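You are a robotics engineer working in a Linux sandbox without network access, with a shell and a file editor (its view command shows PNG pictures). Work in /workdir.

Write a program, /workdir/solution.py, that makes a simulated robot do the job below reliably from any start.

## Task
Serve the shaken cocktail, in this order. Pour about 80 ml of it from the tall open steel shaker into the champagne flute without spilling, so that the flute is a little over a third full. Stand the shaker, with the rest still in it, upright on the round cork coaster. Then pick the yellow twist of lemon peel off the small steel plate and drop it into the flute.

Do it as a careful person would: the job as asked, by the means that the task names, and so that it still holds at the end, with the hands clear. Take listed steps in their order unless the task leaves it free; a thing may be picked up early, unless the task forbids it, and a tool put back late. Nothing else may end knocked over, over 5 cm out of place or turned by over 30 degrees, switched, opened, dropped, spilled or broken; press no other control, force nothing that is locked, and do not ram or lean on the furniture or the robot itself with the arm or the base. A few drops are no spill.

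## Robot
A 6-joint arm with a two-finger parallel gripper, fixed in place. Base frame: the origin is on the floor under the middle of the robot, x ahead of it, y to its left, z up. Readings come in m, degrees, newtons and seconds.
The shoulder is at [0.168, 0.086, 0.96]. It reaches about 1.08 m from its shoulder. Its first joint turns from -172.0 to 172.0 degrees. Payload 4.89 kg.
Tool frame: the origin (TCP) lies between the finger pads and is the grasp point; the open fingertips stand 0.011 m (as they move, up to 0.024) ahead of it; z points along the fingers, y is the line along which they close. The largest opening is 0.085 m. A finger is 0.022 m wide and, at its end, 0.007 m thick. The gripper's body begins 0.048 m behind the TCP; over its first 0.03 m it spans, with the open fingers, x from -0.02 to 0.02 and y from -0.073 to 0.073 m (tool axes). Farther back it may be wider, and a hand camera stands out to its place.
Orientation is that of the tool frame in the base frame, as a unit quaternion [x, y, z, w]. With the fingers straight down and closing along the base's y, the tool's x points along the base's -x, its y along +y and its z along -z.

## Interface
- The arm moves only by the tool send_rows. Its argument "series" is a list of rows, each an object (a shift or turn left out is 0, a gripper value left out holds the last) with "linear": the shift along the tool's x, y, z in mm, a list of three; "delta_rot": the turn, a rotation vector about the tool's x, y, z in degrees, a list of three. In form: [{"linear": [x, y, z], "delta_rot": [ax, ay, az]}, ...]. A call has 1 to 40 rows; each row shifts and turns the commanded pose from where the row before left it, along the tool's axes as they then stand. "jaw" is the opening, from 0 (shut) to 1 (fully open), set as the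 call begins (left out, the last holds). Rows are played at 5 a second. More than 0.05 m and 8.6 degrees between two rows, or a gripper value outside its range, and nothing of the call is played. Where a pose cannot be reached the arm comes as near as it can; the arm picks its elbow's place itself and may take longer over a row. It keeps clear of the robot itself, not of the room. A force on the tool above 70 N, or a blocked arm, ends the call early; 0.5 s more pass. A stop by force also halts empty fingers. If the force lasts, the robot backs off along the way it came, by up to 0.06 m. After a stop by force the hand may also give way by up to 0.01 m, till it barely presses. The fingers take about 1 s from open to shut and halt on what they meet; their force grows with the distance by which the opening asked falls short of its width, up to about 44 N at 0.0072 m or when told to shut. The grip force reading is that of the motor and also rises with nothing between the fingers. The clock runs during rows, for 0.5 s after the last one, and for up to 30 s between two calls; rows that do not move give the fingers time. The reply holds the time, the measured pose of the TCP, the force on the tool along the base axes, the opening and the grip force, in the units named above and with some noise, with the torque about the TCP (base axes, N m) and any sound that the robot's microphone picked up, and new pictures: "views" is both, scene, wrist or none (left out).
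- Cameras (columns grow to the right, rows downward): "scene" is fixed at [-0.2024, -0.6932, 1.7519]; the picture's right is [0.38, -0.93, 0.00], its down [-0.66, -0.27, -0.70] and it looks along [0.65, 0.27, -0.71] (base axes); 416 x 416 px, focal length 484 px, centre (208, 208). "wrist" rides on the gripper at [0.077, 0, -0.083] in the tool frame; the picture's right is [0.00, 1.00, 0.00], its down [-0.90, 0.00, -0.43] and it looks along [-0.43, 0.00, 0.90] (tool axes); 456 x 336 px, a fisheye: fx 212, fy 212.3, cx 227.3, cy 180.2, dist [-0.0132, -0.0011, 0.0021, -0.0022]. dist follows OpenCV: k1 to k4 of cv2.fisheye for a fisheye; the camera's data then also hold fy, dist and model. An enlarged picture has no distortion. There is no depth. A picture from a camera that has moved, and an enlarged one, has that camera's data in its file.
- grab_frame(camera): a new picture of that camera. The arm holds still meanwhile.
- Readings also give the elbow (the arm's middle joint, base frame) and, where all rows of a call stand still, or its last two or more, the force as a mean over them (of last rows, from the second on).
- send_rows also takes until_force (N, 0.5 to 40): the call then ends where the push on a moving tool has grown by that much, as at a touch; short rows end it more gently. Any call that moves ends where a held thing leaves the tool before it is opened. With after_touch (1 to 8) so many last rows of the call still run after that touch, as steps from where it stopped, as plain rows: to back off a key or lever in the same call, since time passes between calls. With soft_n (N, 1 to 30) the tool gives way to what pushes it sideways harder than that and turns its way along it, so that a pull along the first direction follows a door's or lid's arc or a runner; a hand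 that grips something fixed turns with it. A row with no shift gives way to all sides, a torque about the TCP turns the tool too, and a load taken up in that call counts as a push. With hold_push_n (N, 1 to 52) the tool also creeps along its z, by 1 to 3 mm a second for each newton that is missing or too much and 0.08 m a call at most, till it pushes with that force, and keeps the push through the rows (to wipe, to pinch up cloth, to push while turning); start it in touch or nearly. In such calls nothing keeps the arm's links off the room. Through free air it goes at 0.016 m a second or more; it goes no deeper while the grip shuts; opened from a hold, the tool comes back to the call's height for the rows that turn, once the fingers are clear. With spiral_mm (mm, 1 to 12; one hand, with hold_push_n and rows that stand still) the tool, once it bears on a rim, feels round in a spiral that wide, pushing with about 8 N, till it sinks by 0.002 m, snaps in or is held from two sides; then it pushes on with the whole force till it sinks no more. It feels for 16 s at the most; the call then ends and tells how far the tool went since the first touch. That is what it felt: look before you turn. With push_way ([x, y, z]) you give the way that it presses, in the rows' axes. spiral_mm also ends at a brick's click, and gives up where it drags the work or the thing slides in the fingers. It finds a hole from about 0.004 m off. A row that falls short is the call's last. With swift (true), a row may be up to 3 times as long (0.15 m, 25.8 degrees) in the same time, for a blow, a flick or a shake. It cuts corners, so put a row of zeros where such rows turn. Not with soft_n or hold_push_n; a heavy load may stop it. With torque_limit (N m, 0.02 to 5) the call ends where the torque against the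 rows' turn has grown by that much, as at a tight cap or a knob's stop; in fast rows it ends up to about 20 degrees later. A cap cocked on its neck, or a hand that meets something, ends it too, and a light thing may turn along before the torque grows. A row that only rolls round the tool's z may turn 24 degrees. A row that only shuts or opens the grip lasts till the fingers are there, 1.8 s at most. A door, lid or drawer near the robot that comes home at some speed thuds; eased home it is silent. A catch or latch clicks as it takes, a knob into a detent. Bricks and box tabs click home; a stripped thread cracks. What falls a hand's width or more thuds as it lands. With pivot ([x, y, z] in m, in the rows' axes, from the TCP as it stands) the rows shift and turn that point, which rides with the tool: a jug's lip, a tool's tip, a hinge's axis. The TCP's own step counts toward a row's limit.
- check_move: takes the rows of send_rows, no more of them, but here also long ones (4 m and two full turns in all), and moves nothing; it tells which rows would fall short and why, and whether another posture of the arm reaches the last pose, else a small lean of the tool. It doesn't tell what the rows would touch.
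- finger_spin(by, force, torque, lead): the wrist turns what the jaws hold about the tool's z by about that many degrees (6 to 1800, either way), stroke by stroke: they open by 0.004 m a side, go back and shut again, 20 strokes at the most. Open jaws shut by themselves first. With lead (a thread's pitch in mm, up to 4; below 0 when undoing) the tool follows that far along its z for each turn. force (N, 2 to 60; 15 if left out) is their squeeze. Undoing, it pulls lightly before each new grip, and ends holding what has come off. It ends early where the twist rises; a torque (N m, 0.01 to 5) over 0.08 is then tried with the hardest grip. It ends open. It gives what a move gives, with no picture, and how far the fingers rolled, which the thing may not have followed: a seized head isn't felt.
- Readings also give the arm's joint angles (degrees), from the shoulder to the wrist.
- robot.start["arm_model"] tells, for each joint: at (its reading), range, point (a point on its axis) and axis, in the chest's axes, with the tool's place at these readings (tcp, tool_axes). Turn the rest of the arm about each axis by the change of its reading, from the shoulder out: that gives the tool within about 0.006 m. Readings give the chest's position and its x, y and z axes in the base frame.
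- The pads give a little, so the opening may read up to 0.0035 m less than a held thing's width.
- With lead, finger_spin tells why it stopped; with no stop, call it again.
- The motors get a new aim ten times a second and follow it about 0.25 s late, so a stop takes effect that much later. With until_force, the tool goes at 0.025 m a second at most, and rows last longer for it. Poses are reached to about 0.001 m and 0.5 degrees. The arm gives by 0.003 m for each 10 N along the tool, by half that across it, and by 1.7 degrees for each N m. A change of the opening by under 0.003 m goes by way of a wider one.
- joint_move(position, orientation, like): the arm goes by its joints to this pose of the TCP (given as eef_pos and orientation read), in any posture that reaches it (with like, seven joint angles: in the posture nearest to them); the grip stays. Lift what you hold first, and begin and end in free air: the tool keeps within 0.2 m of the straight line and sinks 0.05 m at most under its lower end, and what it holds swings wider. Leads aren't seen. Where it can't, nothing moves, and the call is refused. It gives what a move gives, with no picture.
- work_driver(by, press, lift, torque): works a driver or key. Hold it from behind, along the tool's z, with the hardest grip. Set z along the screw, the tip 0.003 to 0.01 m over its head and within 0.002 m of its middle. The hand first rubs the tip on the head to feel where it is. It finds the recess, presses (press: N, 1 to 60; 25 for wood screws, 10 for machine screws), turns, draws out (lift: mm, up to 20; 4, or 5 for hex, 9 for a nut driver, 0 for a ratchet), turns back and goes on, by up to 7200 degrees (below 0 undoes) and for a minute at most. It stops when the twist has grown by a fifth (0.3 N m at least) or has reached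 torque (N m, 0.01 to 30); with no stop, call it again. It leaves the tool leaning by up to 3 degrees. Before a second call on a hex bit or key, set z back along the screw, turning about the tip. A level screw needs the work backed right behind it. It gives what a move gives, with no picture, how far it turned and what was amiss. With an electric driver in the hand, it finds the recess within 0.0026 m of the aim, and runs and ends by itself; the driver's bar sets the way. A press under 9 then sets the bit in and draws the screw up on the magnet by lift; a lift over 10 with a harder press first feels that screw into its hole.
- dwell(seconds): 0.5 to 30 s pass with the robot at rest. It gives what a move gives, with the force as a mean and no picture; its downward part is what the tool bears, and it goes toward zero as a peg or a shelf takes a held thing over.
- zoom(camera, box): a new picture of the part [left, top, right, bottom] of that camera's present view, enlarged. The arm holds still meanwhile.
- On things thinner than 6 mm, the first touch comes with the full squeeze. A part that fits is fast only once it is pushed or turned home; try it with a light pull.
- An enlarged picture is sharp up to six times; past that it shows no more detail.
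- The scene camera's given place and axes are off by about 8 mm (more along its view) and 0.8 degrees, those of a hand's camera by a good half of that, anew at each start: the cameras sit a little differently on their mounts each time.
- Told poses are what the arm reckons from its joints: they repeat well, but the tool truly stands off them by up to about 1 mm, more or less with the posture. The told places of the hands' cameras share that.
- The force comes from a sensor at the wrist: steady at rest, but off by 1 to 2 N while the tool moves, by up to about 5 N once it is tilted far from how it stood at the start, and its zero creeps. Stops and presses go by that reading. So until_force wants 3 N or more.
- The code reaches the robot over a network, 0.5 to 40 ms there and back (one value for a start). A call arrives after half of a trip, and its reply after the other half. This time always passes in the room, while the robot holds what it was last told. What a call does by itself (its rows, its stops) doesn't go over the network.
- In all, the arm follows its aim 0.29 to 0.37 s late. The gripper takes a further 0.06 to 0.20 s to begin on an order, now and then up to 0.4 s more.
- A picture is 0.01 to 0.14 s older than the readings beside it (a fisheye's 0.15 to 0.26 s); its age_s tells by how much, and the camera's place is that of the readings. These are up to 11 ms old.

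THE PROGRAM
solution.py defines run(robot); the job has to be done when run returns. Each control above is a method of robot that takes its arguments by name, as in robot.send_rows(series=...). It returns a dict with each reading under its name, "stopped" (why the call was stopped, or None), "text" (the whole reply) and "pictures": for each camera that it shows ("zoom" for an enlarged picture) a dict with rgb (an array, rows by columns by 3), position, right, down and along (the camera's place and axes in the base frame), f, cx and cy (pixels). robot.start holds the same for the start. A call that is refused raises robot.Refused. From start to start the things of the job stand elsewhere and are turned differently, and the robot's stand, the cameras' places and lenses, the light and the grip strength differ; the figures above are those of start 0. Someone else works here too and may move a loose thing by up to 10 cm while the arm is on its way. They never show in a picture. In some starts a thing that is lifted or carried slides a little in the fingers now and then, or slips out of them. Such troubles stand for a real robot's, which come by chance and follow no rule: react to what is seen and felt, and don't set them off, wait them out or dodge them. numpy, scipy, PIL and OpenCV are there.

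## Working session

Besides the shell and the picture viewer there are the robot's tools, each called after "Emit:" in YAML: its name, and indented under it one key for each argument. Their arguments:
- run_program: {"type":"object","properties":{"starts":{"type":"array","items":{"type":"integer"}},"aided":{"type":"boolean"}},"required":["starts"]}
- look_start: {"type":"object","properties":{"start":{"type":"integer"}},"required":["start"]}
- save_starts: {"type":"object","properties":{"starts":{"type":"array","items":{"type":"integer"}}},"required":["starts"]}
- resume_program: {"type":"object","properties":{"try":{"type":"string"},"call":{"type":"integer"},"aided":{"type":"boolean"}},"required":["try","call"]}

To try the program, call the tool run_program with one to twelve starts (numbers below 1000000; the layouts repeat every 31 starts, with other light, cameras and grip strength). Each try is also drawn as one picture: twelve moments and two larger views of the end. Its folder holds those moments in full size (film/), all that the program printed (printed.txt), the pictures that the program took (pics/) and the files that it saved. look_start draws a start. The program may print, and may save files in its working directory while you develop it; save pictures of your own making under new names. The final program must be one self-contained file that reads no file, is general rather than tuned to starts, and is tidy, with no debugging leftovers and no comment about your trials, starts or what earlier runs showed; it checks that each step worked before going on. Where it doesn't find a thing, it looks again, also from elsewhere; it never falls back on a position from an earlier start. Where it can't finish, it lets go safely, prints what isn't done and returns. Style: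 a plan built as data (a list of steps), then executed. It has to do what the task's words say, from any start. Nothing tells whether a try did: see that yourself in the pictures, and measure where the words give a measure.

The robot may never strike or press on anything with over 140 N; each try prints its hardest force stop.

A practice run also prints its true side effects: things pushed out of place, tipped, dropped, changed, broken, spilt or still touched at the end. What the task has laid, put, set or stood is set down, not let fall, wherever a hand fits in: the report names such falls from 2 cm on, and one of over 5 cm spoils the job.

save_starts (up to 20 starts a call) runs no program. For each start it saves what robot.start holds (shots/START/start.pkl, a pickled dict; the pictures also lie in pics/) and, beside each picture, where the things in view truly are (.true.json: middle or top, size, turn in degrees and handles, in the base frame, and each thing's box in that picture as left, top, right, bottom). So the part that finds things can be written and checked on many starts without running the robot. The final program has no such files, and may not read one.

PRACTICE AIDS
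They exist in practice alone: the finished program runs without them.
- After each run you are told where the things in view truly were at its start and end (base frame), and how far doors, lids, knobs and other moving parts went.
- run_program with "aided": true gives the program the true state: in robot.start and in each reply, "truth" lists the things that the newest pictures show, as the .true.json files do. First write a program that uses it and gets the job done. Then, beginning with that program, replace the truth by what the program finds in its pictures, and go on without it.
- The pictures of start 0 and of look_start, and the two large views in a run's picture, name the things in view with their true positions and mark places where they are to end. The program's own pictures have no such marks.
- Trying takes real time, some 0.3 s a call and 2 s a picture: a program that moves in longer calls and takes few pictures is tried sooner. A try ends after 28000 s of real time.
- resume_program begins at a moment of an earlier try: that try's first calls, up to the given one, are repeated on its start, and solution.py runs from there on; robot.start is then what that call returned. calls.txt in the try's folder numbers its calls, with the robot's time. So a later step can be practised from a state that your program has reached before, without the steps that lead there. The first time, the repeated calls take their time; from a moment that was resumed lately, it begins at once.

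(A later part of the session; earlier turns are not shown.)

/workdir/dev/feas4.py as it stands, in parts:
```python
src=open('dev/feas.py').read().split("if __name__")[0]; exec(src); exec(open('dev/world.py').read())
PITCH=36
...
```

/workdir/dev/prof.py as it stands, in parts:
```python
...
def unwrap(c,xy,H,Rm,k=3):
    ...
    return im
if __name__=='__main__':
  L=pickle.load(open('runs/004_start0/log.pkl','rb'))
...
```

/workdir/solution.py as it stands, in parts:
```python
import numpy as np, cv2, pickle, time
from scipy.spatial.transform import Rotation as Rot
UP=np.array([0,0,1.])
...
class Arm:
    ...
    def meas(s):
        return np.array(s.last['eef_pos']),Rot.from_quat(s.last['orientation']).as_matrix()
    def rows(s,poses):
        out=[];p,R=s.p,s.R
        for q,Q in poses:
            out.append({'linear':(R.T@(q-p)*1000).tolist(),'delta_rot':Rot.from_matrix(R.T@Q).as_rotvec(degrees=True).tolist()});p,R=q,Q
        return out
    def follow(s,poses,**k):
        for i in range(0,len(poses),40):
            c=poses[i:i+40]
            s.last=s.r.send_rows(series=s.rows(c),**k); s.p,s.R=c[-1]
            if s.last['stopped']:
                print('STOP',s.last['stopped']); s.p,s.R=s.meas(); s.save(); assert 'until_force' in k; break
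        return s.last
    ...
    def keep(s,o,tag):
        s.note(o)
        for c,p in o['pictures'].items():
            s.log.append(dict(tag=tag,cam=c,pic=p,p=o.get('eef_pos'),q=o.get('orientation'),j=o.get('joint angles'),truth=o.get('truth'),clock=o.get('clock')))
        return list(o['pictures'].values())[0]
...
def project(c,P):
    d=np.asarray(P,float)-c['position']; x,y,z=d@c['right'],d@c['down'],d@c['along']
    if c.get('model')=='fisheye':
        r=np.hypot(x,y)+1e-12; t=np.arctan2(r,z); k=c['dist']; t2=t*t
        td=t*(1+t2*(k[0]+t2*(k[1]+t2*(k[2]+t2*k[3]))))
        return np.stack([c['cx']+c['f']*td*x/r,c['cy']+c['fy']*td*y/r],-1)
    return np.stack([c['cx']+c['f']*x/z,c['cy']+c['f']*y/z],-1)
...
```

```bash
cd /workdir; mkdir -p src; cat > src/10_geometry.py <<'E'
"""Serve a shaken cocktail: pour it into the flute, stand the shaker on the coaster, add the twist.

Lengths are in metres and angles in degrees. A pose of the hand is an array
(x, y, z, heading, pitch, roll): the fingers point along the heading, `pitch` below the
horizontal, with the camera on their upper side.
"""
from dataclasses import dataclass, replace

import cv2
import numpy as np
from scipy import ndimage, optimize
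from scipy.spatial.transform import Rotation

UP = np.array([0.0, 0.0, 1.0])


class Setback(Exception):
    """A step did not work out; it may be tried again."""


# ---------------------------------------------------------------- geometry

def dot(a, b):
    return (a * b).sum(-1)


def unit(v):
    return v / np.linalg.norm(v, axis=-1, keepdims=True)


def level_way(heading):
    """The horizontal unit vector of a heading."""
    a = np.radians(heading)
    return np.stack([np.cos(a), np.sin(a), np.zeros_like(a)], -1)


def wrap(angle):
    return (angle + 180.0) % 360.0 - 180.0


LEVEL_HAND = np.array([[0.0, 0.0, 1.0], [0.0, -1.0, 0.0], [1.0, 0.0, 0.0]])


def axes_of(pose):
    """The tool's axes (as columns) for one pose or an array of them."""
    pose = np.asarray(pose, float)
    turn = Rotation.from_euler("ZXY", pose.reshape(-1, 6)[:, [3, 5, 4]], degrees=True)
    return (turn.as_matrix() @ LEVEL_HAND).reshape(pose.shape[:-1] + (3, 3))


def pose_of(position, axes):
    heading, roll, pitch = Rotation.from_matrix(axes @ LEVEL_HAND).as_euler("ZXY", degrees=True)
    return np.array([*position, heading, pitch, roll])


def pose_placing(point, target, heading, pitch, roll=0.0):
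    """The pose that brings a point given in the tool's frame to a target in the room."""
    heading, pitch, roll = np.broadcast_arrays(heading, pitch, roll)
    pose = np.stack([0 * heading] * 3 + [heading, pitch, roll], -1).astype(float)
    pose[..., :3] = target - np.einsum("...ij,...j->...i", axes_of(pose), point)
    return pose


def shifted(pose, shift):
    moved = np.array(pose, float)
    moved[..., :3] += shift
    return moved


def between(corners, count):
    """Poses along the straight legs between corner poses, `count` to a leg."""
    corners = np.asarray(corners, float)
    t = np.arange(count)[:, None] / count
    legs = corners[..., :-1, None, :] + t * np.diff(corners, axis=-2)[..., None, :]
    return np.concatenate([legs.reshape(corners.shape[:-2] + (-1, 6)), corners[..., -1:, :]], -2)


E
cat > src/20_arm.py <<'E'
# ---------------------------------------------------------------- the arm's shape

UPPER_ARM, FOREARM, SIDE_OFFSET, WRIST_OFFSET, HAND_LENGTH = 0.425, 0.392, 0.134, 0.1, 0.242
JOINT_RANGE = np.array([[-165, 165], [-90, 107], [18, 158], [-60, 267], [18, 145], [-170, 170]])
HAND_BALLS = np.array(
    [[0.080, 0, -0.097, 0.024], [0.055, 0, -0.115, 0.015]]
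    + [[0, side * y, z, radius] for side in (-1, 1) for y, z, radius in
       [(0.052, -0.065, 0.023), (0.055, -0.040, 0.019), (0.052, -0.018, 0.015), (0.047, 0.002, 0.013)]]
    + [[0, 0, 0.008, 0.015]])
NO_LOAD = np.zeros((0, 4))
NEAR_BASE = 0.30


def posture(base, pose):
    """Joint angles for poses, elbow up, and balls (centres, radii) that cover the arm's links."""
    axes = axes_of(pose)
    x, z = axes[..., 0], axes[..., 2]
    wrist = pose[..., :3] - HAND_LENGTH * z - base
    span = np.maximum(np.hypot(wrist[..., 0], wrist[..., 1]), SIDE_OFFSET)
    swing = np.degrees(np.arctan2(wrist[..., 1], wrist[..., 0]) - np.arcsin(SIDE_OFFSET / span))
    out, left = level_way(swing), level_way(swing + 90)
    lean = np.arctan2(dot(z, out), -z[..., 2])
    offset = np.cos(lean)[..., None] * out + np.sin(lean)[..., None] * UP
    far, high = dot(wrist - WRIST_OFFSET * offset, out), (wrist - WRIST_OFFSET * offset)[..., 2]
    bend = np.arccos(np.clip((far ** 2 + high ** 2 - UPPER_ARM ** 2 - FOREARM ** 2) / (2 * UPPER_ARM * FOREARM), -1, 1))
    lift = np.arctan2(far, high) - np.arctan2(FOREARM * np.sin(bend), UPPER_ARM + FOREARM * np.cos(bend))
    joints = np.degrees(np.stack([
        np.radians(swing), lift, bend, lean + lift + bend, np.arccos(np.clip(dot(z, left), -1, 1)),
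        np.arctan2(dot(x, np.cross(offset, z)), -dot(x, offset))], -1))
    elbow = UPPER_ARM * (np.sin(lift)[..., None] * out + np.cos(lift)[..., None] * UP)
    knuckle = far[..., None] * out + high[..., None] * UP
    links = [(0.4 * elbow + 0.138 * left, elbow + 0.138 * left, 0.056, 6),
             (elbow + 0.145 * left, elbow + 0.015 * left, 0.062, 3),
             (elbow + 0.007 * left, knuckle + 0.007 * left, 0.044, 10),
             (knuckle - 0.015 * left, knuckle + 0.127 * left, 0.045, 4),
             (wrist - 0.115 * offset, wrist, 0.045, 4),
             (wrist - 0.02 * z, wrist + 0.15 * z, 0.043, 6)]
    centres = np.stack([a + t * (b - a) for a, b, _, n in links for t in np.linspace(0, 1, n)], -2)
    return joints, base + centres, np.concatenate([[radius] * n for _, _, radius, n in links])


@dataclass
class Room:
    """What the arm has to keep clear of: a level surface and upright cylinders (x, y, radius, top)."""
    base: np.ndarray
    surface: float
    cylinders: list

    def clearance(self, poses, load=NO_LOAD):
        """The smallest gap along each path of poses (last but one axis); -1 where the arm cannot follow."""
        return self.gaps(poses, load).min(-1)

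    def gaps(self, poses, load=NO_LOAD):
        poses = np.asarray(poses, float)
        joints, centres, radii = posture(self.base, poses)
        balls = np.vstack([HAND_BALLS, load])
        hand = poses[..., None, :3] + balls[:, :3] @ np.swapaxes(axes_of(poses), -1, -2)
        own = np.linalg.norm(hand[..., :, None, :] - centres[..., None, 2:19:2, :], axis=-1)
        own = (own - balls[:, 3, None] - radii[2:19:2]).min((-1, -2))
        centres, radii = np.concatenate([centres, hand], -2), np.concatenate([radii, balls[:, 3]])
        x, y, z = np.moveaxis(centres, -1, 0)
        gap = np.where(np.hypot(x - self.base[0], y - self.base[1]) > NEAR_BASE, z - self.surface, 1.0)
        for cx, cy, radius, top in self.cylinders:
            gap = np.minimum(gap, np.hypot(np.maximum(np.hypot(x - cx, y - cy) - radius, 0), np.maximum(z - top, 0)))
        possible = ((joints > JOINT_RANGE[:, 0]) & (joints < JOINT_RANGE[:, 1])).all(-1) & (own > 0.045)
        possible[..., 1:] &= np.abs(np.diff(joints, axis=-2)).max(-1) < 60
        return np.where(possible, (gap - radii).min(-1), -1.0)

    def route(self, start, goal, load=NO_LOAD):
        """Corner poses of a short way with room to spare from start to goal, or None."""
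        random = np.random.default_rng(0)
        ends = self.gaps([[start], [goal]], load).ravel()
        needed = min(0.015, ends.min() - 0.002)
        turn = wrap(goal[3] - start[3])
        best, lowest = None, np.inf
        for spread in (0.0, 0.5, 1.0, 1.0, 1.5, 1.5):
            corners = np.tile(np.array([start, start, start, goal, goal], float), (120, 1, 1))
            corners[:, 3:, 3] = start[3] + turn
            corners[::3, 3:, 3] -= 360 * np.sign(turn)
            ceiling = max(start[2], goal[2]) + random.uniform(-0.05, 0.2, 120)
            for i in (1, 3):
                corners[:, i, 2] = np.maximum(corners[:, i, 2], ceiling * (random.random(120) < 0.8))
                corners[:, i, :3] += spread * random.normal(0, 0.02, (120, 3))
            corners[:, 2] = (corners[:, 1] + corners[:, 3]) / 2
            corners[:, 2, :4] += spread * random.normal(0, [0.08, 0.08, 0.05, 20], (120, 4))
            poses = between(corners, 14)
            gaps = self.gaps(poses, load)[:, 1:]
            steps = np.linalg.norm(np.diff(poses, axis=1) * [1, 1, 1, 0.003, 0.003, 0.003], axis=-1)
            cost = (steps * (1 + 60 * np.exp(-np.maximum(gaps, 0) / 0.015))).sum(1)
            cost[gaps.min(1) < max(needed, 0.0)] = np.inf
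            if cost.min() < lowest:
                best, lowest, gap = corners[cost.argmin()], cost.min(), gaps[cost.argmin()].min()
            if best is not None and gap > min(0.04, ends.min() - 0.005):
                break
        return best


E
cat > src/30_hand.py <<'E'
# ---------------------------------------------------------------- moving the hand

FULL_OPENING = 0.085
ROWS_PER_CALL = 40


class Hand:
    """Sends moves to the robot and keeps the commanded pose and the latest readings."""

    def __init__(self, robot):
        self.robot = robot
        self.reading = robot.start
        self.aim = self.measured()

    def measured(self):
        return pose_of(self.reading["eef_pos"], Rotation.from_quat(self.reading["orientation"]).as_matrix())

    def rows_through(self, poses):
        poses = np.vstack([self.aim, poses])
        axes = axes_of(poses)
        shifts = np.einsum("nji,nj->ni", axes[:-1], np.diff(poses[:, :3], axis=0)) * 1000
        turns = Rotation.from_matrix(np.swapaxes(axes[:-1], 1, 2) @ axes[1:]).as_rotvec(degrees=True)
        return [{"linear": s.tolist(), "delta_rot": t.tolist()} for s, t in zip(shifts, turns)]

    def play(self, poses, **options):
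        """Goes through the poses, one to a row; gives the reason if the robot stopped early."""
        for first in range(0, len(poses), ROWS_PER_CALL):
            part = poses[first:first + ROWS_PER_CALL]
            self.reading = self.robot.send_rows(series=self.rows_through(part), **options)
            self.aim = np.array(part[-1])
            if self.reading["stopped"]:
                self.aim = self.measured()
                return self.reading["stopped"]
        return None

    def move(self, *corners, speed=0.2, turn_rate=35.0, settle=1):
        """Goes smoothly along straight legs through the corner poses."""
        corners = np.vstack([self.aim, *corners])
        corners[:, 3] = np.unwrap(corners[:, 3], period=360)
        legs = np.diff(corners, axis=0)
        seconds = np.maximum(np.linalg.norm(legs[:, :3], axis=1) / speed, np.linalg.norm(legs[:, 3:], axis=1) / turn_rate)
        clock = np.concatenate([[0], np.cumsum(seconds + 1e-6)])
        count = int(np.ceil(5 * clock[-1])) + 3
        pace = np.minimum(np.minimum(np.arange(1, count + 1), np.arange(count, 0, -1)), 4)
        times = np.cumsum(pace) / pace.sum() * clock[-1]
        poses = np.column_stack([np.interp(times, clock, column) for column in corners.T])
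        stopped = self.play(np.vstack([poses] + [poses[-1]] * settle))
        if stopped:
            raise Setback(stopped)
        if np.linalg.norm(self.measured()[:3] - self.aim[:3]) > 0.01:
            self.aim = self.measured()
            raise Setback("the arm fell short of its pose")

    def travel(self, room, goal, load=NO_LOAD, **pace):
        corners = room.route(self.aim, goal, load)
        if corners is None:
            raise Setback("no free way for the arm")
        self.move(between(corners, 4)[1:], **pace)

    def set_opening(self, width, rows=6):
        self.play([self.aim] * rows, jaw=float(np.clip(width / FULL_OPENING, 0, 1)))
        return self.reading["opening"]


E
cat > src/40_view.py <<'E'
# ---------------------------------------------------------------- pictures

@dataclass
class View:
    """A picture with its camera: place, axes (right, down, along as columns) and lens."""
    rgb: np.ndarray
    position: np.ndarray
    axes: np.ndarray
    focal: np.ndarray
    centre: np.ndarray
    fisheye: np.ndarray = None
    tool: np.ndarray = None

    @classmethod
    def of(cls, picture, tool=None):
        axes = Rotation.from_matrix(np.column_stack([picture[k] for k in ("right", "down", "along")])).as_matrix()
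        return cls(picture["rgb"], np.array(picture["position"], float), axes,
                   np.array([picture["f"], picture.get("fy", picture["f"])]), np.array([picture["cx"], picture["cy"]]),
                   picture["dist"] if picture.get("model") == "fisheye" else None, tool)

    @property
    def size(self):
        return np.array(self.rgb.shape[1::-1])

    def project(self, points):
        """Pixel (column, row) of points; those behind the camera land far outside the picture."""
        local = (points - self.position) @ self.axes
        flat = local[..., :2] / np.maximum(local[..., 2:], 1e-4)
        if self.fisheye is not None:
            slope = np.linalg.norm(flat, axis=-1, keepdims=True) + 1e-9
            angle = np.arctan(slope)
            flat = flat / slope * angle * np.polyval([*self.fisheye[::-1], 1.0], angle ** 2)
        return flat * self.focal + self.centre

    def inside(self, pixels, margin=2):
        return ((pixels > margin) & (pixels < self.size - 1 - margin)).all(-1)

    def on_plane(self, pixels, height):
        """Where the rays through pixels of an undistorted picture meet a level plane."""
        flat = (pixels - self.centre) / self.focal
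        rays = np.concatenate([flat, np.ones_like(flat[..., :1])], -1) @ self.axes.T
        return self.position + rays * (height - self.position[2]) / np.minimum(rays[..., 2:], -1e-3)

    def corrected(self, error):
        """The view after a shift and a turn (six numbers) in the frame that carries the camera."""
        frame = np.eye(3) if self.tool is None else axes_of(self.tool)
        turn = Rotation.from_rotvec(frame @ error[3:]).as_matrix()
        return replace(self, position=self.position + frame @ error[:3], axes=turn @ self.axes)


def sample(image, pixels):
    """Bilinear values of an image at an array of pixels."""
    flat = pixels.reshape(-1, 2).astype(np.float32)
    padded = np.pad(flat, ((0, -len(flat) % 512), (0, 0))).reshape(-1, 512, 2)
    values = cv2.remap(image, padded, None, cv2.INTER_LINEAR)
    return values.reshape((-1,) + image.shape[2:])[:len(flat)].reshape(pixels.shape[:-1] + image.shape[2:])


class Eyes:
    """Takes pictures and applies what is known about the errors of the cameras' mounts."""

    def __init__(self, hand):
        self.hand = hand
        self.error = {"scene": np.zeros(6), "wrist": np.zeros(6)}
        start = hand.robot.start["pictures"]
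        self.scene = View.of(start["scene"])
        wrist, axes = View.of(start["wrist"]), axes_of(hand.aim)
        self.wrist = replace(wrist, position=(wrist.position - hand.aim[:3]) @ axes, axes=axes.T @ wrist.axes)

    def wrist_at(self, pose):
        """The hand camera as it would stand at a pose."""
        axes = axes_of(pose)
        return replace(self.wrist, position=pose[:3] + axes @ self.wrist.position, axes=axes @ self.wrist.axes,
                       tool=pose).corrected(self.error["wrist"])

    def view_from(self, camera, reply):
        picture = next(iter(reply["pictures"].values()))
        return View.of(picture, self.hand.measured() if camera == "wrist" else None).corrected(self.error[camera])

    def frame(self, camera):
        return self.view_from(camera, self.hand.robot.grab_frame(camera=camera))

    def enlarge(self, camera, pixel, half):
        """An enlarged square part of the camera's picture, round a pixel."""
        size = (self.scene if camera == "scene" else self.wrist).size
        half = min(half, size.min() / 2)
        column, row = np.clip(pixel, half, size - half)
        box = [float(edge) for edge in (column - half, row - half, column + half, row + half)]
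        return self.view_from(camera, self.hand.robot.zoom(camera=camera, box=box))

    def close_up(self, camera, point, radius):
        """An enlarged picture of the ball of this radius round a point."""
        whole = self.scene.corrected(self.error["scene"]) if camera == "scene" else self.wrist_at(self.hand.measured())
        half = whole.focal[0] * np.arctan2(radius, np.linalg.norm(point - whole.position))
        return self.enlarge(camera, whole.project(point), max(half, whole.size[0] / 12))

    def viewpoint(self, room, point, heading, slope, distance, load=NO_LOAD):
        """The free pose nearest to the one that sees a point from this heading, slope and distance."""
        grid = np.stack(np.meshgrid(np.arange(-180, 180, 10), np.arange(-24, 25, 8), [0.85, 1.0, 1.15, 1.3, 1.5]), -1)
        turn, tip, scale = grid.reshape(-1, 3).T
        sight = self.wrist.axes @ unit(np.array([0.0, -0.24, 1.0]))
        pitch = slope + tip + np.degrees(np.arctan2(sight[0], sight[2]))
        poses = pose_placing(self.wrist.position + np.outer(distance * scale, sight), point, heading + turn, pitch)
        gaps = room.gaps(poses[:, None], load)[:, 0]
        cost = (turn / 40) ** 2 + (tip / 10) ** 2 + (np.log(scale) / 0.2) ** 2
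        for best in np.argsort(np.where(gaps > 0.03, cost, np.inf))[:min(4, (gaps > 0.03).sum())]:
            if room.route(self.hand.aim, poses[best], load) is not None:
                return poses[best]
        raise Setback("no free place to look from")


E
cat > dev/rec.py <<'E'
# ---- development recorder
import pickle, time
LOG=[]; TRUTH={}
_vf=Eyes.view_from
def _rec(self,camera,reply):
    v=_vf(self,camera,reply)
    for t in reply.get('truth') or []: TRUTH[t['name']]=t
    LOG.append(dict(cam=camera,pic=next(iter(reply['pictures'].values())),tool=v.tool,err=self.error[camera].copy(),truth=reply.get('truth'),tag=TAG[0],clock=self.hand.reading['clock']))
    return v
Eyes.view_from=_rec
TAG=['']
def dump(robot): pickle.dump(dict(start=dict(robot.start),log=LOG),open('log.pkl','wb'))
E
cat > dev/e4.py <<'E'
def run(robot):
  try:
    t0=time.time()
    hand=Hand(robot); eyes=Eyes(hand); base=np.array([0.06,0,0.96])
    TAG[0]='scene'
    for t in robot.start['truth']: TRUTH[t['name']]=t
    for px in [(104,104),(312,104),(104,312),(312,312)]: eyes.enlarge('scene',np.array(px),112)
    T={n.split()[-1]:np.array(t['centre']) for n,t in TRUTH.items()}
    tw=TRUTH['lemon twist']; Rz=Rotation.from_euler('z',tw['yaw'],degrees=True).as_matrix()[:2,:2]
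    f=lambda x,y: np.array(tw['centre'][:2])+Rz@(np.array([x,y])-[0.568,-0.659])
    ctr=np.append(np.median([T['shaker'][:2],T['coaster'][:2],T['twist'][:2],f(.174,-.428),f(.381,-.495)],0),0.97)
    rho=np.degrees(np.arctan2(*(ctr-base)[1::-1])); high=Room(base,0.92+0.25,[])
    TAG[0]='survey'
    for dh,slope,side in [(-100,62,-0.05),(180,85,0),(100,62,0.05),(35,62,-0.1),(35,80,0.15)]:
        pt=ctr+side*level_way(rho+90)+0.03*level_way(rho)
        p=eyes.viewpoint(high,pt,rho+dh,slope,0.5); hand.travel(high,p); print(np.round(p,2),round(wrap(p[3]-rho)),hand.reading['joint angles'],hand.reading['clock'],round(time.time()-t0))
        eyes.enlarge('wrist',np.array([227,128]),125)
    cyl=[(*f(.174,-.428),.046,1.152),(*f(.381,-.495),.026,1.0),(*f(-.06,-.428),.046,1.01),(*f(-.162,-.598),.154,1.05),(*f(.79,-.44),.07,1.04),(*f(.95,-.42),.06,1.3),(*T['shaker'][:2],.047,1.096),(*T['flute'][:2],.027,1.063)]
    room=Room(base,0.92,cyl)
    for name,dh,slope,d,r in [('flute',60,55,0.33,0.11),('flute',-60,60,0.33,0.11),('twist',-60,90,0.25,0.07)]:
        TAG[0]=name; rho=np.degrees(np.arctan2(*(T[name]-base)[1::-1]))
        p=eyes.viewpoint(room,T[name],rho+dh,slope,d); hand.travel(room,p); print(np.round(p,2),round(wrap(p[3]-rho)),hand.reading['joint angles'],hand.reading['clock'],round(time.time()-t0))
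        eyes.close_up('wrist',T[name],r)
  finally: dump(robot)
E
cat src/[1-4]*.py dev/rec.py dev/e4.py > solution.py
cat > dev/fake.py <<'E'
"""kinematic dry run of solution.py without the simulator"""
import sys,pickle,json,numpy as np,os
ns={'__name__':'__main__'}; exec(open('/workdir/solution.py').read(),ns); Rot=ns['Rotation']
class Fake:
    def __init__(s,n):
        s.start=pickle.load(open(f'/workdir/shots/{n}/start.pkl','rb')); T=[]
        for cam in ['scene','wrist']: T+=json.load(open(f'/workdir/shots/{n}/pics/000_{cam}.true.json'))['things']
        s.start['truth']=T; s.p=np.array(s.start['eef_pos']); s.R=Rot.from_quat(s.start['orientation']).as_matrix(); s.t=0
    def rep(s): return dict(s.start,eef_pos=s.p.tolist(),orientation=Rot.from_matrix(s.R).as_quat().tolist(),clock=round(s.t,1))
    def send_rows(s,series,**k):
        for r in series:
            assert np.linalg.norm(r['linear'])<50 and np.linalg.norm(r['delta_rot'])<8.6,r
            s.p=s.p+s.R@np.array(r['linear'])/1000; s.R=s.R@Rot.from_rotvec(r['delta_rot'],degrees=True).as_matrix(); s.t+=0.2
        return s.rep()
    def zoom(s,**k): return s.rep()
    grab_frame=zoom
os.chdir('/tmp')
for n in eval(sys.argv[1]): print('start',n); ns['run'](Fake(n))
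E
python3 dev/fake.py "[0,7,17]" | cut -c1-48,95-
```

```text
start 0
[   0.5    -0.36    1.3  -127.04   50.03    0.  1.6] 2.8 0
[  0.39  -0.52   1.3  122.96  89.03   0.  ] -1807.0 0
[ 0.22 -0.59  1.3  22.96 50.03  0.  ] 80 [-51.7,
[  0.09  -0.48   1.3  -22.04  50.03   0.  ] 35 [.4 1
[  0.41  -0.39   1.36 -22.04  68.03   0.  ] 35 [.0 1
[ 0.25 -0.67  1.15 -1.44 43.03  0.  ] 60 [-51.7,Traceback (most recent call last):
  File "/workdir/dev/fake.py", line 18, in <module>
    for n in eval(sys.argv[1]): print('start',n); ns['run'](Fake(n))
                                                  ~~~~~~~~~^^^^^^^^^
  File "<string>", line 383, in run
  File "<string>", line 347, in viewpoint
Setback: no free place to look from
```

```bash
cd /workdir; python3 - <<'E'
s=open('src/20_arm.py').read()
a=s.index('def posture'); b=s.index('    elbow = UPPER_ARM')
s=s[:a]+'''def wrist_offset(swing, pointing):
    """The arm's outward and leftward directions, and the direction of the link across its wrist."""
    out, left = level_way(swing), level_way(swing + 90)
    return out, left, unit(dot(pointing, out)[..., None] * UP - pointing[..., 2:] * out)


def stance_of(base, pose):
    """Poses as (swing of the arm, reach and height of the forearm's end, heading off the arm, pitch, roll)."""
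    pointing = axes_of(pose)[..., 2]
    wrist = pose[..., :3] - HAND_LENGTH * pointing - base
    span = np.maximum(np.hypot(wrist[..., 0], wrist[..., 1]), SIDE_OFFSET)
    swing = np.degrees(np.arctan2(wrist[..., 1], wrist[..., 0]) - np.arcsin(SIDE_OFFSET / span))
    out, _, offset = wrist_offset(swing, pointing)
    knuckle = wrist - WRIST_OFFSET * offset
    return np.stack([swing, dot(knuckle, out), knuckle[..., 2], (pose[..., 3] - swing) % 360,
                     pose[..., 4], pose[..., 5]], -1)


def pose_from(base, stance):
    pose = stance.copy()
    pose[..., 3] += stance[..., 0]
    pointing = axes_of(pose)[..., 2]
    out, left, offset = wrist_offset(stance[..., 0], pointing)
    pose[..., :3] = (base + stance[..., 1:2] * out + stance[..., 2:3] * UP + SIDE_OFFSET * left
                     + WRIST_OFFSET * offset + HAND_LENGTH * pointing)
    return pose


def posture(base, pose):
    """Joint angles for poses, elbow up, and balls (centres, radii) that cover the arm's links."""
    axes = axes_of(pose)
    x, z = axes[..., 0], axes[..., 2]
    swing, far, high = np.moveaxis(stance_of(base, pose)[..., :3], -1, 0)
    out, left, offset = wrist_offset(swing, z)
    wrist = pose[..., :3] - HAND_LENGTH * z - base
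    lean = np.arctan2(offset[..., 2], dot(offset, out))
    bend = np.arccos(np.clip((far ** 2 + high ** 2 - UPPER_ARM ** 2 - FOREARM ** 2) / (2 * UPPER_ARM * FOREARM), -1, 1))
    lift = np.arctan2(far, high) - np.arctan2(FOREARM * np.sin(bend), UPPER_ARM + FOREARM * np.cos(bend))
    joints = np.degrees(np.stack([
        np.radians(swing), lift, bend, lean + lift + bend, np.arccos(np.clip(dot(z, left), -1, 1)),
        np.arctan2(dot(x, np.cross(offset, z)), -dot(x, offset))], -1))
'''+s[b:]
a=s.index('    def route')
s=s[:a]+'''    def route(self, start, goal, load=NO_LOAD):
        """The poses of a short way with room to spare from start to goal, or None."""
        random, count = np.random.default_rng(0), 100
        ends = self.gaps([[start], [goal]], load).ravel()
        needed = np.clip(ends.min() - 0.002, -0.5, 0.015)
        best, lowest = None, np.inf
        for spread in (0.0, 0.5, 1.0, 1.0, 1.5, 1.5):
            corners = np.tile(np.array([start, start, start, goal, goal], float), (count, 1, 1))
            ceiling = max(start[2], goal[2]) + random.uniform(-0.05, 0.2, count)
            for i in (1, 3):
                corners[:, i, 2] = np.maximum(corners[:, i, 2], ceiling * (random.random(count) < 0.8))
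                corners[:, i, :3] += spread * random.normal(0, 0.02, (count, 3))
            stances = stance_of(self.base, corners)
            stances[:, 2] = (stances[:, 1] + stances[:, 3]) / 2
            stances[:, 2, :4] += spread * random.normal(0, [8, 0.07, 0.06, 20], (count, 4))
            stances[:, 1:4, 1] = np.minimum(stances[:, 1:4, 1], np.sqrt(np.maximum(0.8 ** 2 - stances[:, 1:4, 2] ** 2, 0)))
            poses = pose_from(self.base, between(stances, 14))
            gaps = self.gaps(poses, load)[:, 1:]
            steps = np.linalg.norm(np.diff(poses, axis=1) * [1, 1, 1, 0.003, 0.003, 0.003], axis=-1)
            cost = (steps * (1 + 60 * np.exp(-np.maximum(gaps, -0.02) / 0.015))).sum(1)
            cost[gaps.min(1) < needed] = np.inf
            if cost.min() < lowest:
                best, lowest, gap = poses[cost.argmin()], cost.min(), gaps[cost.argmin()].min()
            if best is not None and gap > min(0.04, ends.min() - 0.005):
                break
        return best


'''
open('src/20_arm.py','w').write(s)
s=open('src/30_hand.py').read()
s=s.replace('''        corners = room.route(self.aim, goal, load)
        if corners is None:
            raise Setback("no free way for the arm")
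        self.move(between(corners, 4)[1:], **pace)''','''        way = room.route(self.aim, goal, load)
        if way is None:
            raise Setback("no free way for the arm")
        self.move(way[1:], **pace)''')
open('src/30_hand.py','w').write(s)
E
sed -i "s/print(np.round(p,2),round(wrap(p\[3\]-rho)),hand.reading\['joint angles'\],/print(np.round(p[:3],2),round(p[4]),round(wrap(p[3]-rho)),/" dev/e4.py
cat src/[1-4]*.py dev/rec.py dev/e4.py > solution.py; python3 dev/fake.py "[0,7,17]"; python3 dev/fake.py "range(31)" | grep -c .
```

```text
start 0
[ 0.5  -0.36  1.3 ] 50 -70 2.8 0
[ 0.39 -0.52  1.3 ] 89 -180 7.2 0
[ 0.22 -0.59  1.3 ] 50 80 11.2 0
[ 0.09 -0.48  1.3 ] 50 35 13.4 1
[ 0.41 -0.39  1.36] 68 35 16.0 1
[ 0.25 -0.67  1.15] 43 60 18.8 1
7Traceback (most recent call last):
  File "/workdir/dev/fake.py", line 18, in <module>
    for n in eval(sys.argv[1]): print('start',n); ns['run'](Fake(n))
                                                  ~~~~~~~~~^^^^^^^^^
  File "<string>", line 407, in run
  File "<string>", line 371, in viewpoint
Setback: no free place to look from
Traceback (most recent call last):
  File "/workdir/dev/fake.py", line 18, in <module>
    for n in eval(sys.argv[1]): print('start',n); ns['run'](Fake(n))
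                                                  ~~~~~~~~~^^^^^^^^^
  File "<string>", line 407, in run
  File "<string>", line 371, in viewpoint
Setback: no free place to look from
```

```bash
cd /workdir; cat > dev/t2.py <<'E'
exec(open('solution.py').read())
base=np.array([0.06,0,0.96]); room=Room(base,0.92,[])
for pitch in (36,48,70,120):
  st=np.array([[-70,0.55,0.35,h,pitch,0] for h in range(0,360,15)],float); P=pose_from(base,st)
  print(pitch,np.abs(stance_of(base,P)-st)[1:].max(),''.join('#' if g>0 else '.' for g in room.gaps(P[:,None])[:,0]))
  j=posture(base,P)[0]
  if pitch==36: print(np.round(j[::2]).astype(int).T)
E
python3 dev/t2.py
```

```text
36 1.4210854715202004e-14 ..#############.....###.
[[ -70  -70  -70  -70  -70  -70  -70  -70  -70  -70  -70  -70]
 [  22   22   22   22   22   22   22   22   22   22   22   22]
 [  74   74   74   74   74   74   74   74   74   74   74   74]
 [ 150  146  131   96   62   46   42   46   62   96  131  146]
 [  90   66   46   36   46   66   90  114  134  144  134  114]
 [ 180  161  134   90   46   19    0  -19  -46  -90 -134 -161]]
48 1.4210854715202004e-14 .##############...######
70 1.4210854715202004e-14 .#######################
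120 3.3306690738754696e-16 .#######################
```

```bash
cd /workdir; python3 - <<'E'
s=open('src/20_arm.py').read()
s=s.replace('''            stances[:, 1:4, 1] = np''','''            if not len(load):
                stances[:, 2, 4] += (90 - stances[:, 2, 4]) * random.uniform(0, 1.5 * min(spread, 1), count)
            stances[:, 1:4, 1] = np''')
open('src/20_arm.py','w').write(s)
E
cat > dev/e5.py <<'E'
def run(robot):
    hand=Hand(robot); base=np.array([0.06,0,0.96])
    for far,high in [(0.3,0.45),(0.45,0.45),(0.6,0.42),(0.5,0.2)]:
      for pitch in (28,36,45):
        s0=stance_of(base,hand.aim); s1=np.array([s0[0],far,high,s0[3]+30,pitch,0])
        st=np.vstack([np.linspace(s0,s1,7)[1:],[np.r_[s1[:3],h,pitch,0] for h in np.linspace(s1[3],345,35)[1:]]])
        P=pose_from(base,st); o=robot.check_move(series=hand.rows_through(P))
        j,c,r=posture(base,P); hb=P[:,None,:3]+HAND_BALLS[:,:3]@np.swapaxes(axes_of(P),1,2)
        own=(np.linalg.norm(hb[:,:,None]-c[:,None,2:19:2],axis=-1)-HAND_BALLS[:,3,None]-r[2:19:2]).min((1,2))
        print(far,high,pitch,o['text'][:230].replace('\n',' ')); print('   ',[(i+1,round(own[i]*1000)) for i in range(40) if own[i]<0.06])
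E
cat src/[1-4]*.py dev/e5.py > solution.py
```

```text
(no output)
```

Emit:
run_program:
  starts: [0]
  aided: true

```text
start 0: the program ran to its end; ended at 0 s after 12 calls; force stops 0; side effects: none; picture: runs/009_start0/film.png
truly, at the start (base frame, m): cocktail shaker middle [0.233, -0.592, 1.008], turned -106.0 degrees; champagne flute middle [0.429, -0.678, 0.991], turned -103.0 degrees; coaster middle [0.531, -0.49, 0.923], turned 66.0 degrees; lemon twist middle [0.568, -0.659, 0.927], turned 0.0 degrees
truly, at the end (base frame, m): cocktail shaker middle [0.233, -0.592, 1.008], turned -106.0 degrees; champagne flute middle [0.429, -0.678, 0.991], turned -103.0 degrees; coaster middle [0.531, -0.49, 0.923], turned 66.0 degrees; lemon twist middle [0.568, -0.659, 0.927], turned 0.0 degrees
5 28 would fall short: row 11, 12, 13, 14, 15, 16, 17, 18, 19, 20, 21, 22, 23, 24, 25, 26, 27, 28, 29, 30, 31, 32, 33, 34, 35, 36, 37, 38, 39, 40 (row 11: the arm would meet the robot's body; short by 0.01 m and 2.0 degrees; another po
    [(3, 46), (4, 30), (5, 18), (6, 17), (7, 23), (8, 30), (9, 35), (10, 32), (11, 30), (12, 29), (13, 28), (14, 28), (15, 29), (16, 31), (17, 32), (18, 35), (19, 37), (20, 40), (21, 43), (22, 47), (23, 50), (24, 54), (25, 57)]
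0.45 0.45 36 every row is in reach
    [(3, 53), (4, 38), (5, 28), (6, 24), (7, 28), (8, 33), (9, 38), (10, 44), (11, 45), (12, 44), (13, 43), (14, 43), (15, 43), (16, 44), (17, 45), (18, 46), (19, 48), (20, 50), (21, 52), (22, 55), (23, 58)]
0.45 0.45 45 every row is in reach
    [(4, 49), (5, 39), (6, 34), (7, 37), (8, 41), (9, 45), (10, 49), (11, 54), (12, 58)]
0.6 0.42 28 would fall short: row 11, 12, 13, 14, 15, 16, 17, 18, 19, 20, 21, 22, 23, 24, 25, 26, 27, 28, 29, 30, 31, 32, 33, 34, 35, 36, 37, 38, 39, 40 (row 11: the arm would meet the robot's body; short by 0.009 m and 2.0 degrees; another p
    [(3, 46), (4, 30), (5, 18), (6, 17), (7, 23), (8, 30), (9, 35), (10, 32), (11, 30), (12, 29), (13, 28), (14, 28), (15, 29), (16, 31), (17, 32), (18, 35), (19, 37), (20, 40), (21, 43), (22, 47), (23, 50), (24, 54), (25, 57)]
0.6 0.42 36 every row is in reach
    [(3, 53), (4, 38), (5, 28), (6, 24), (7, 28), (8, 33), (9, 38), (10, 44), (11, 45), (12, 44), (13, 43), (14, 43), (15, 43), (16, 44), (17, 45), (18, 46), (19, 48), (20, 50), (21, 52), (22, 55), (23, 58)]
0.6 0.42 45 every row is in reach
    [(4, 49), (5, 39), (6, 34), (7, 37), (8, 41), (9, 45), (10, 49), (11, 54), (12, 58)]
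0.5 0.2 28 would fall short: row 10, 11, 12, 13, 14, 15, 16, 17, 18, 19, 20, 21, 22, 23, 24, 25, 26, 27, 28, 29, 30, 31, 32, 33, 34, 35, 36, 37, 38, 39, 40 (row 10: the arm would meet the robot's body; short by 0.012 m and 2.0 degrees; anoth
    [(3, 46), (4, 30), (5, 18), (6, 17), (7, 23), (8, 30), (9, 35), (10, 32), (11, 30), (12, 29), (13, 28), (14, 28), (15, 29), (16, 31), (17, 32), (18, 35), (19, 37), (20, 40), (21, 43), (22, 47), (23, 50), (24, 54), (25, 57)]
0.5 0.2 36 every row is in reach
    [(3, 53), (4, 38), (5, 28), (6, 24), (7, 28), (8, 33), (9, 38), (10, 44), (11, 45), (12, 44), (13, 43), (14, 43), (15, 43), (16, 44), (17, 45), (18, 46), (19, 48), (20, 50), (21, 52), (22, 55), (23, 58)]
0.5 0.2 45 every row is in reach
    [(4, 49), (5, 39), (6, 34), (7, 37), (8, 41), (9, 45), (10, 49), (11, 54), (12, 58)]
```

```bash
cd /workdir; sed -i 's/own > 0.045/own > 0.02/; s/\[18, 145\]/[18, 146]/' src/20_arm.py; cat src/[1-4]*.py dev/rec.py dev/e4.py > solution.py; python3 dev/fake.py "[0,7]"; python3 dev/fake.py "range(31)" | grep -c .
```

```text
start 0
[ 0.53 -0.38  1.3 ] 50 -80 2.6 0
[ 0.39 -0.52  1.3 ] 89 -180 6.6 0
[ 0.22 -0.59  1.3 ] 50 80 10.6 0
[ 0.09 -0.48  1.3 ] 50 35 12.8 1
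[ 0.41 -0.39  1.36] 68 35 15.4 1
[ 0.25 -0.67  1.15] 43 60 18.2 1
[ 0.52 -0.54  1.16] 48 -60 27.6 1
[ 0.59 -0.6   1.08] 78 -60 29.4 1
start 7
[0.63 0.06 1.3 ] 50 -90 3.4 0
[ 0.63 -0.13  1.3 ] 81 -180 7.0 0
[ 0.54 -0.31  1.3 ] 50 90 10.6 0
[ 0.34 -0.31  1.3 ] 50 35 13.0 1
[ 0.5  -0.02  1.36] 68 35 15.6 1
[ 0.28 -0.34  1.15] 43 60 19.6 1
[ 0.46 -0.1   1.16] 48 -60 29.0 1
[ 0.74 -0.05  1.08] 78 -60 31.4 1
279
```

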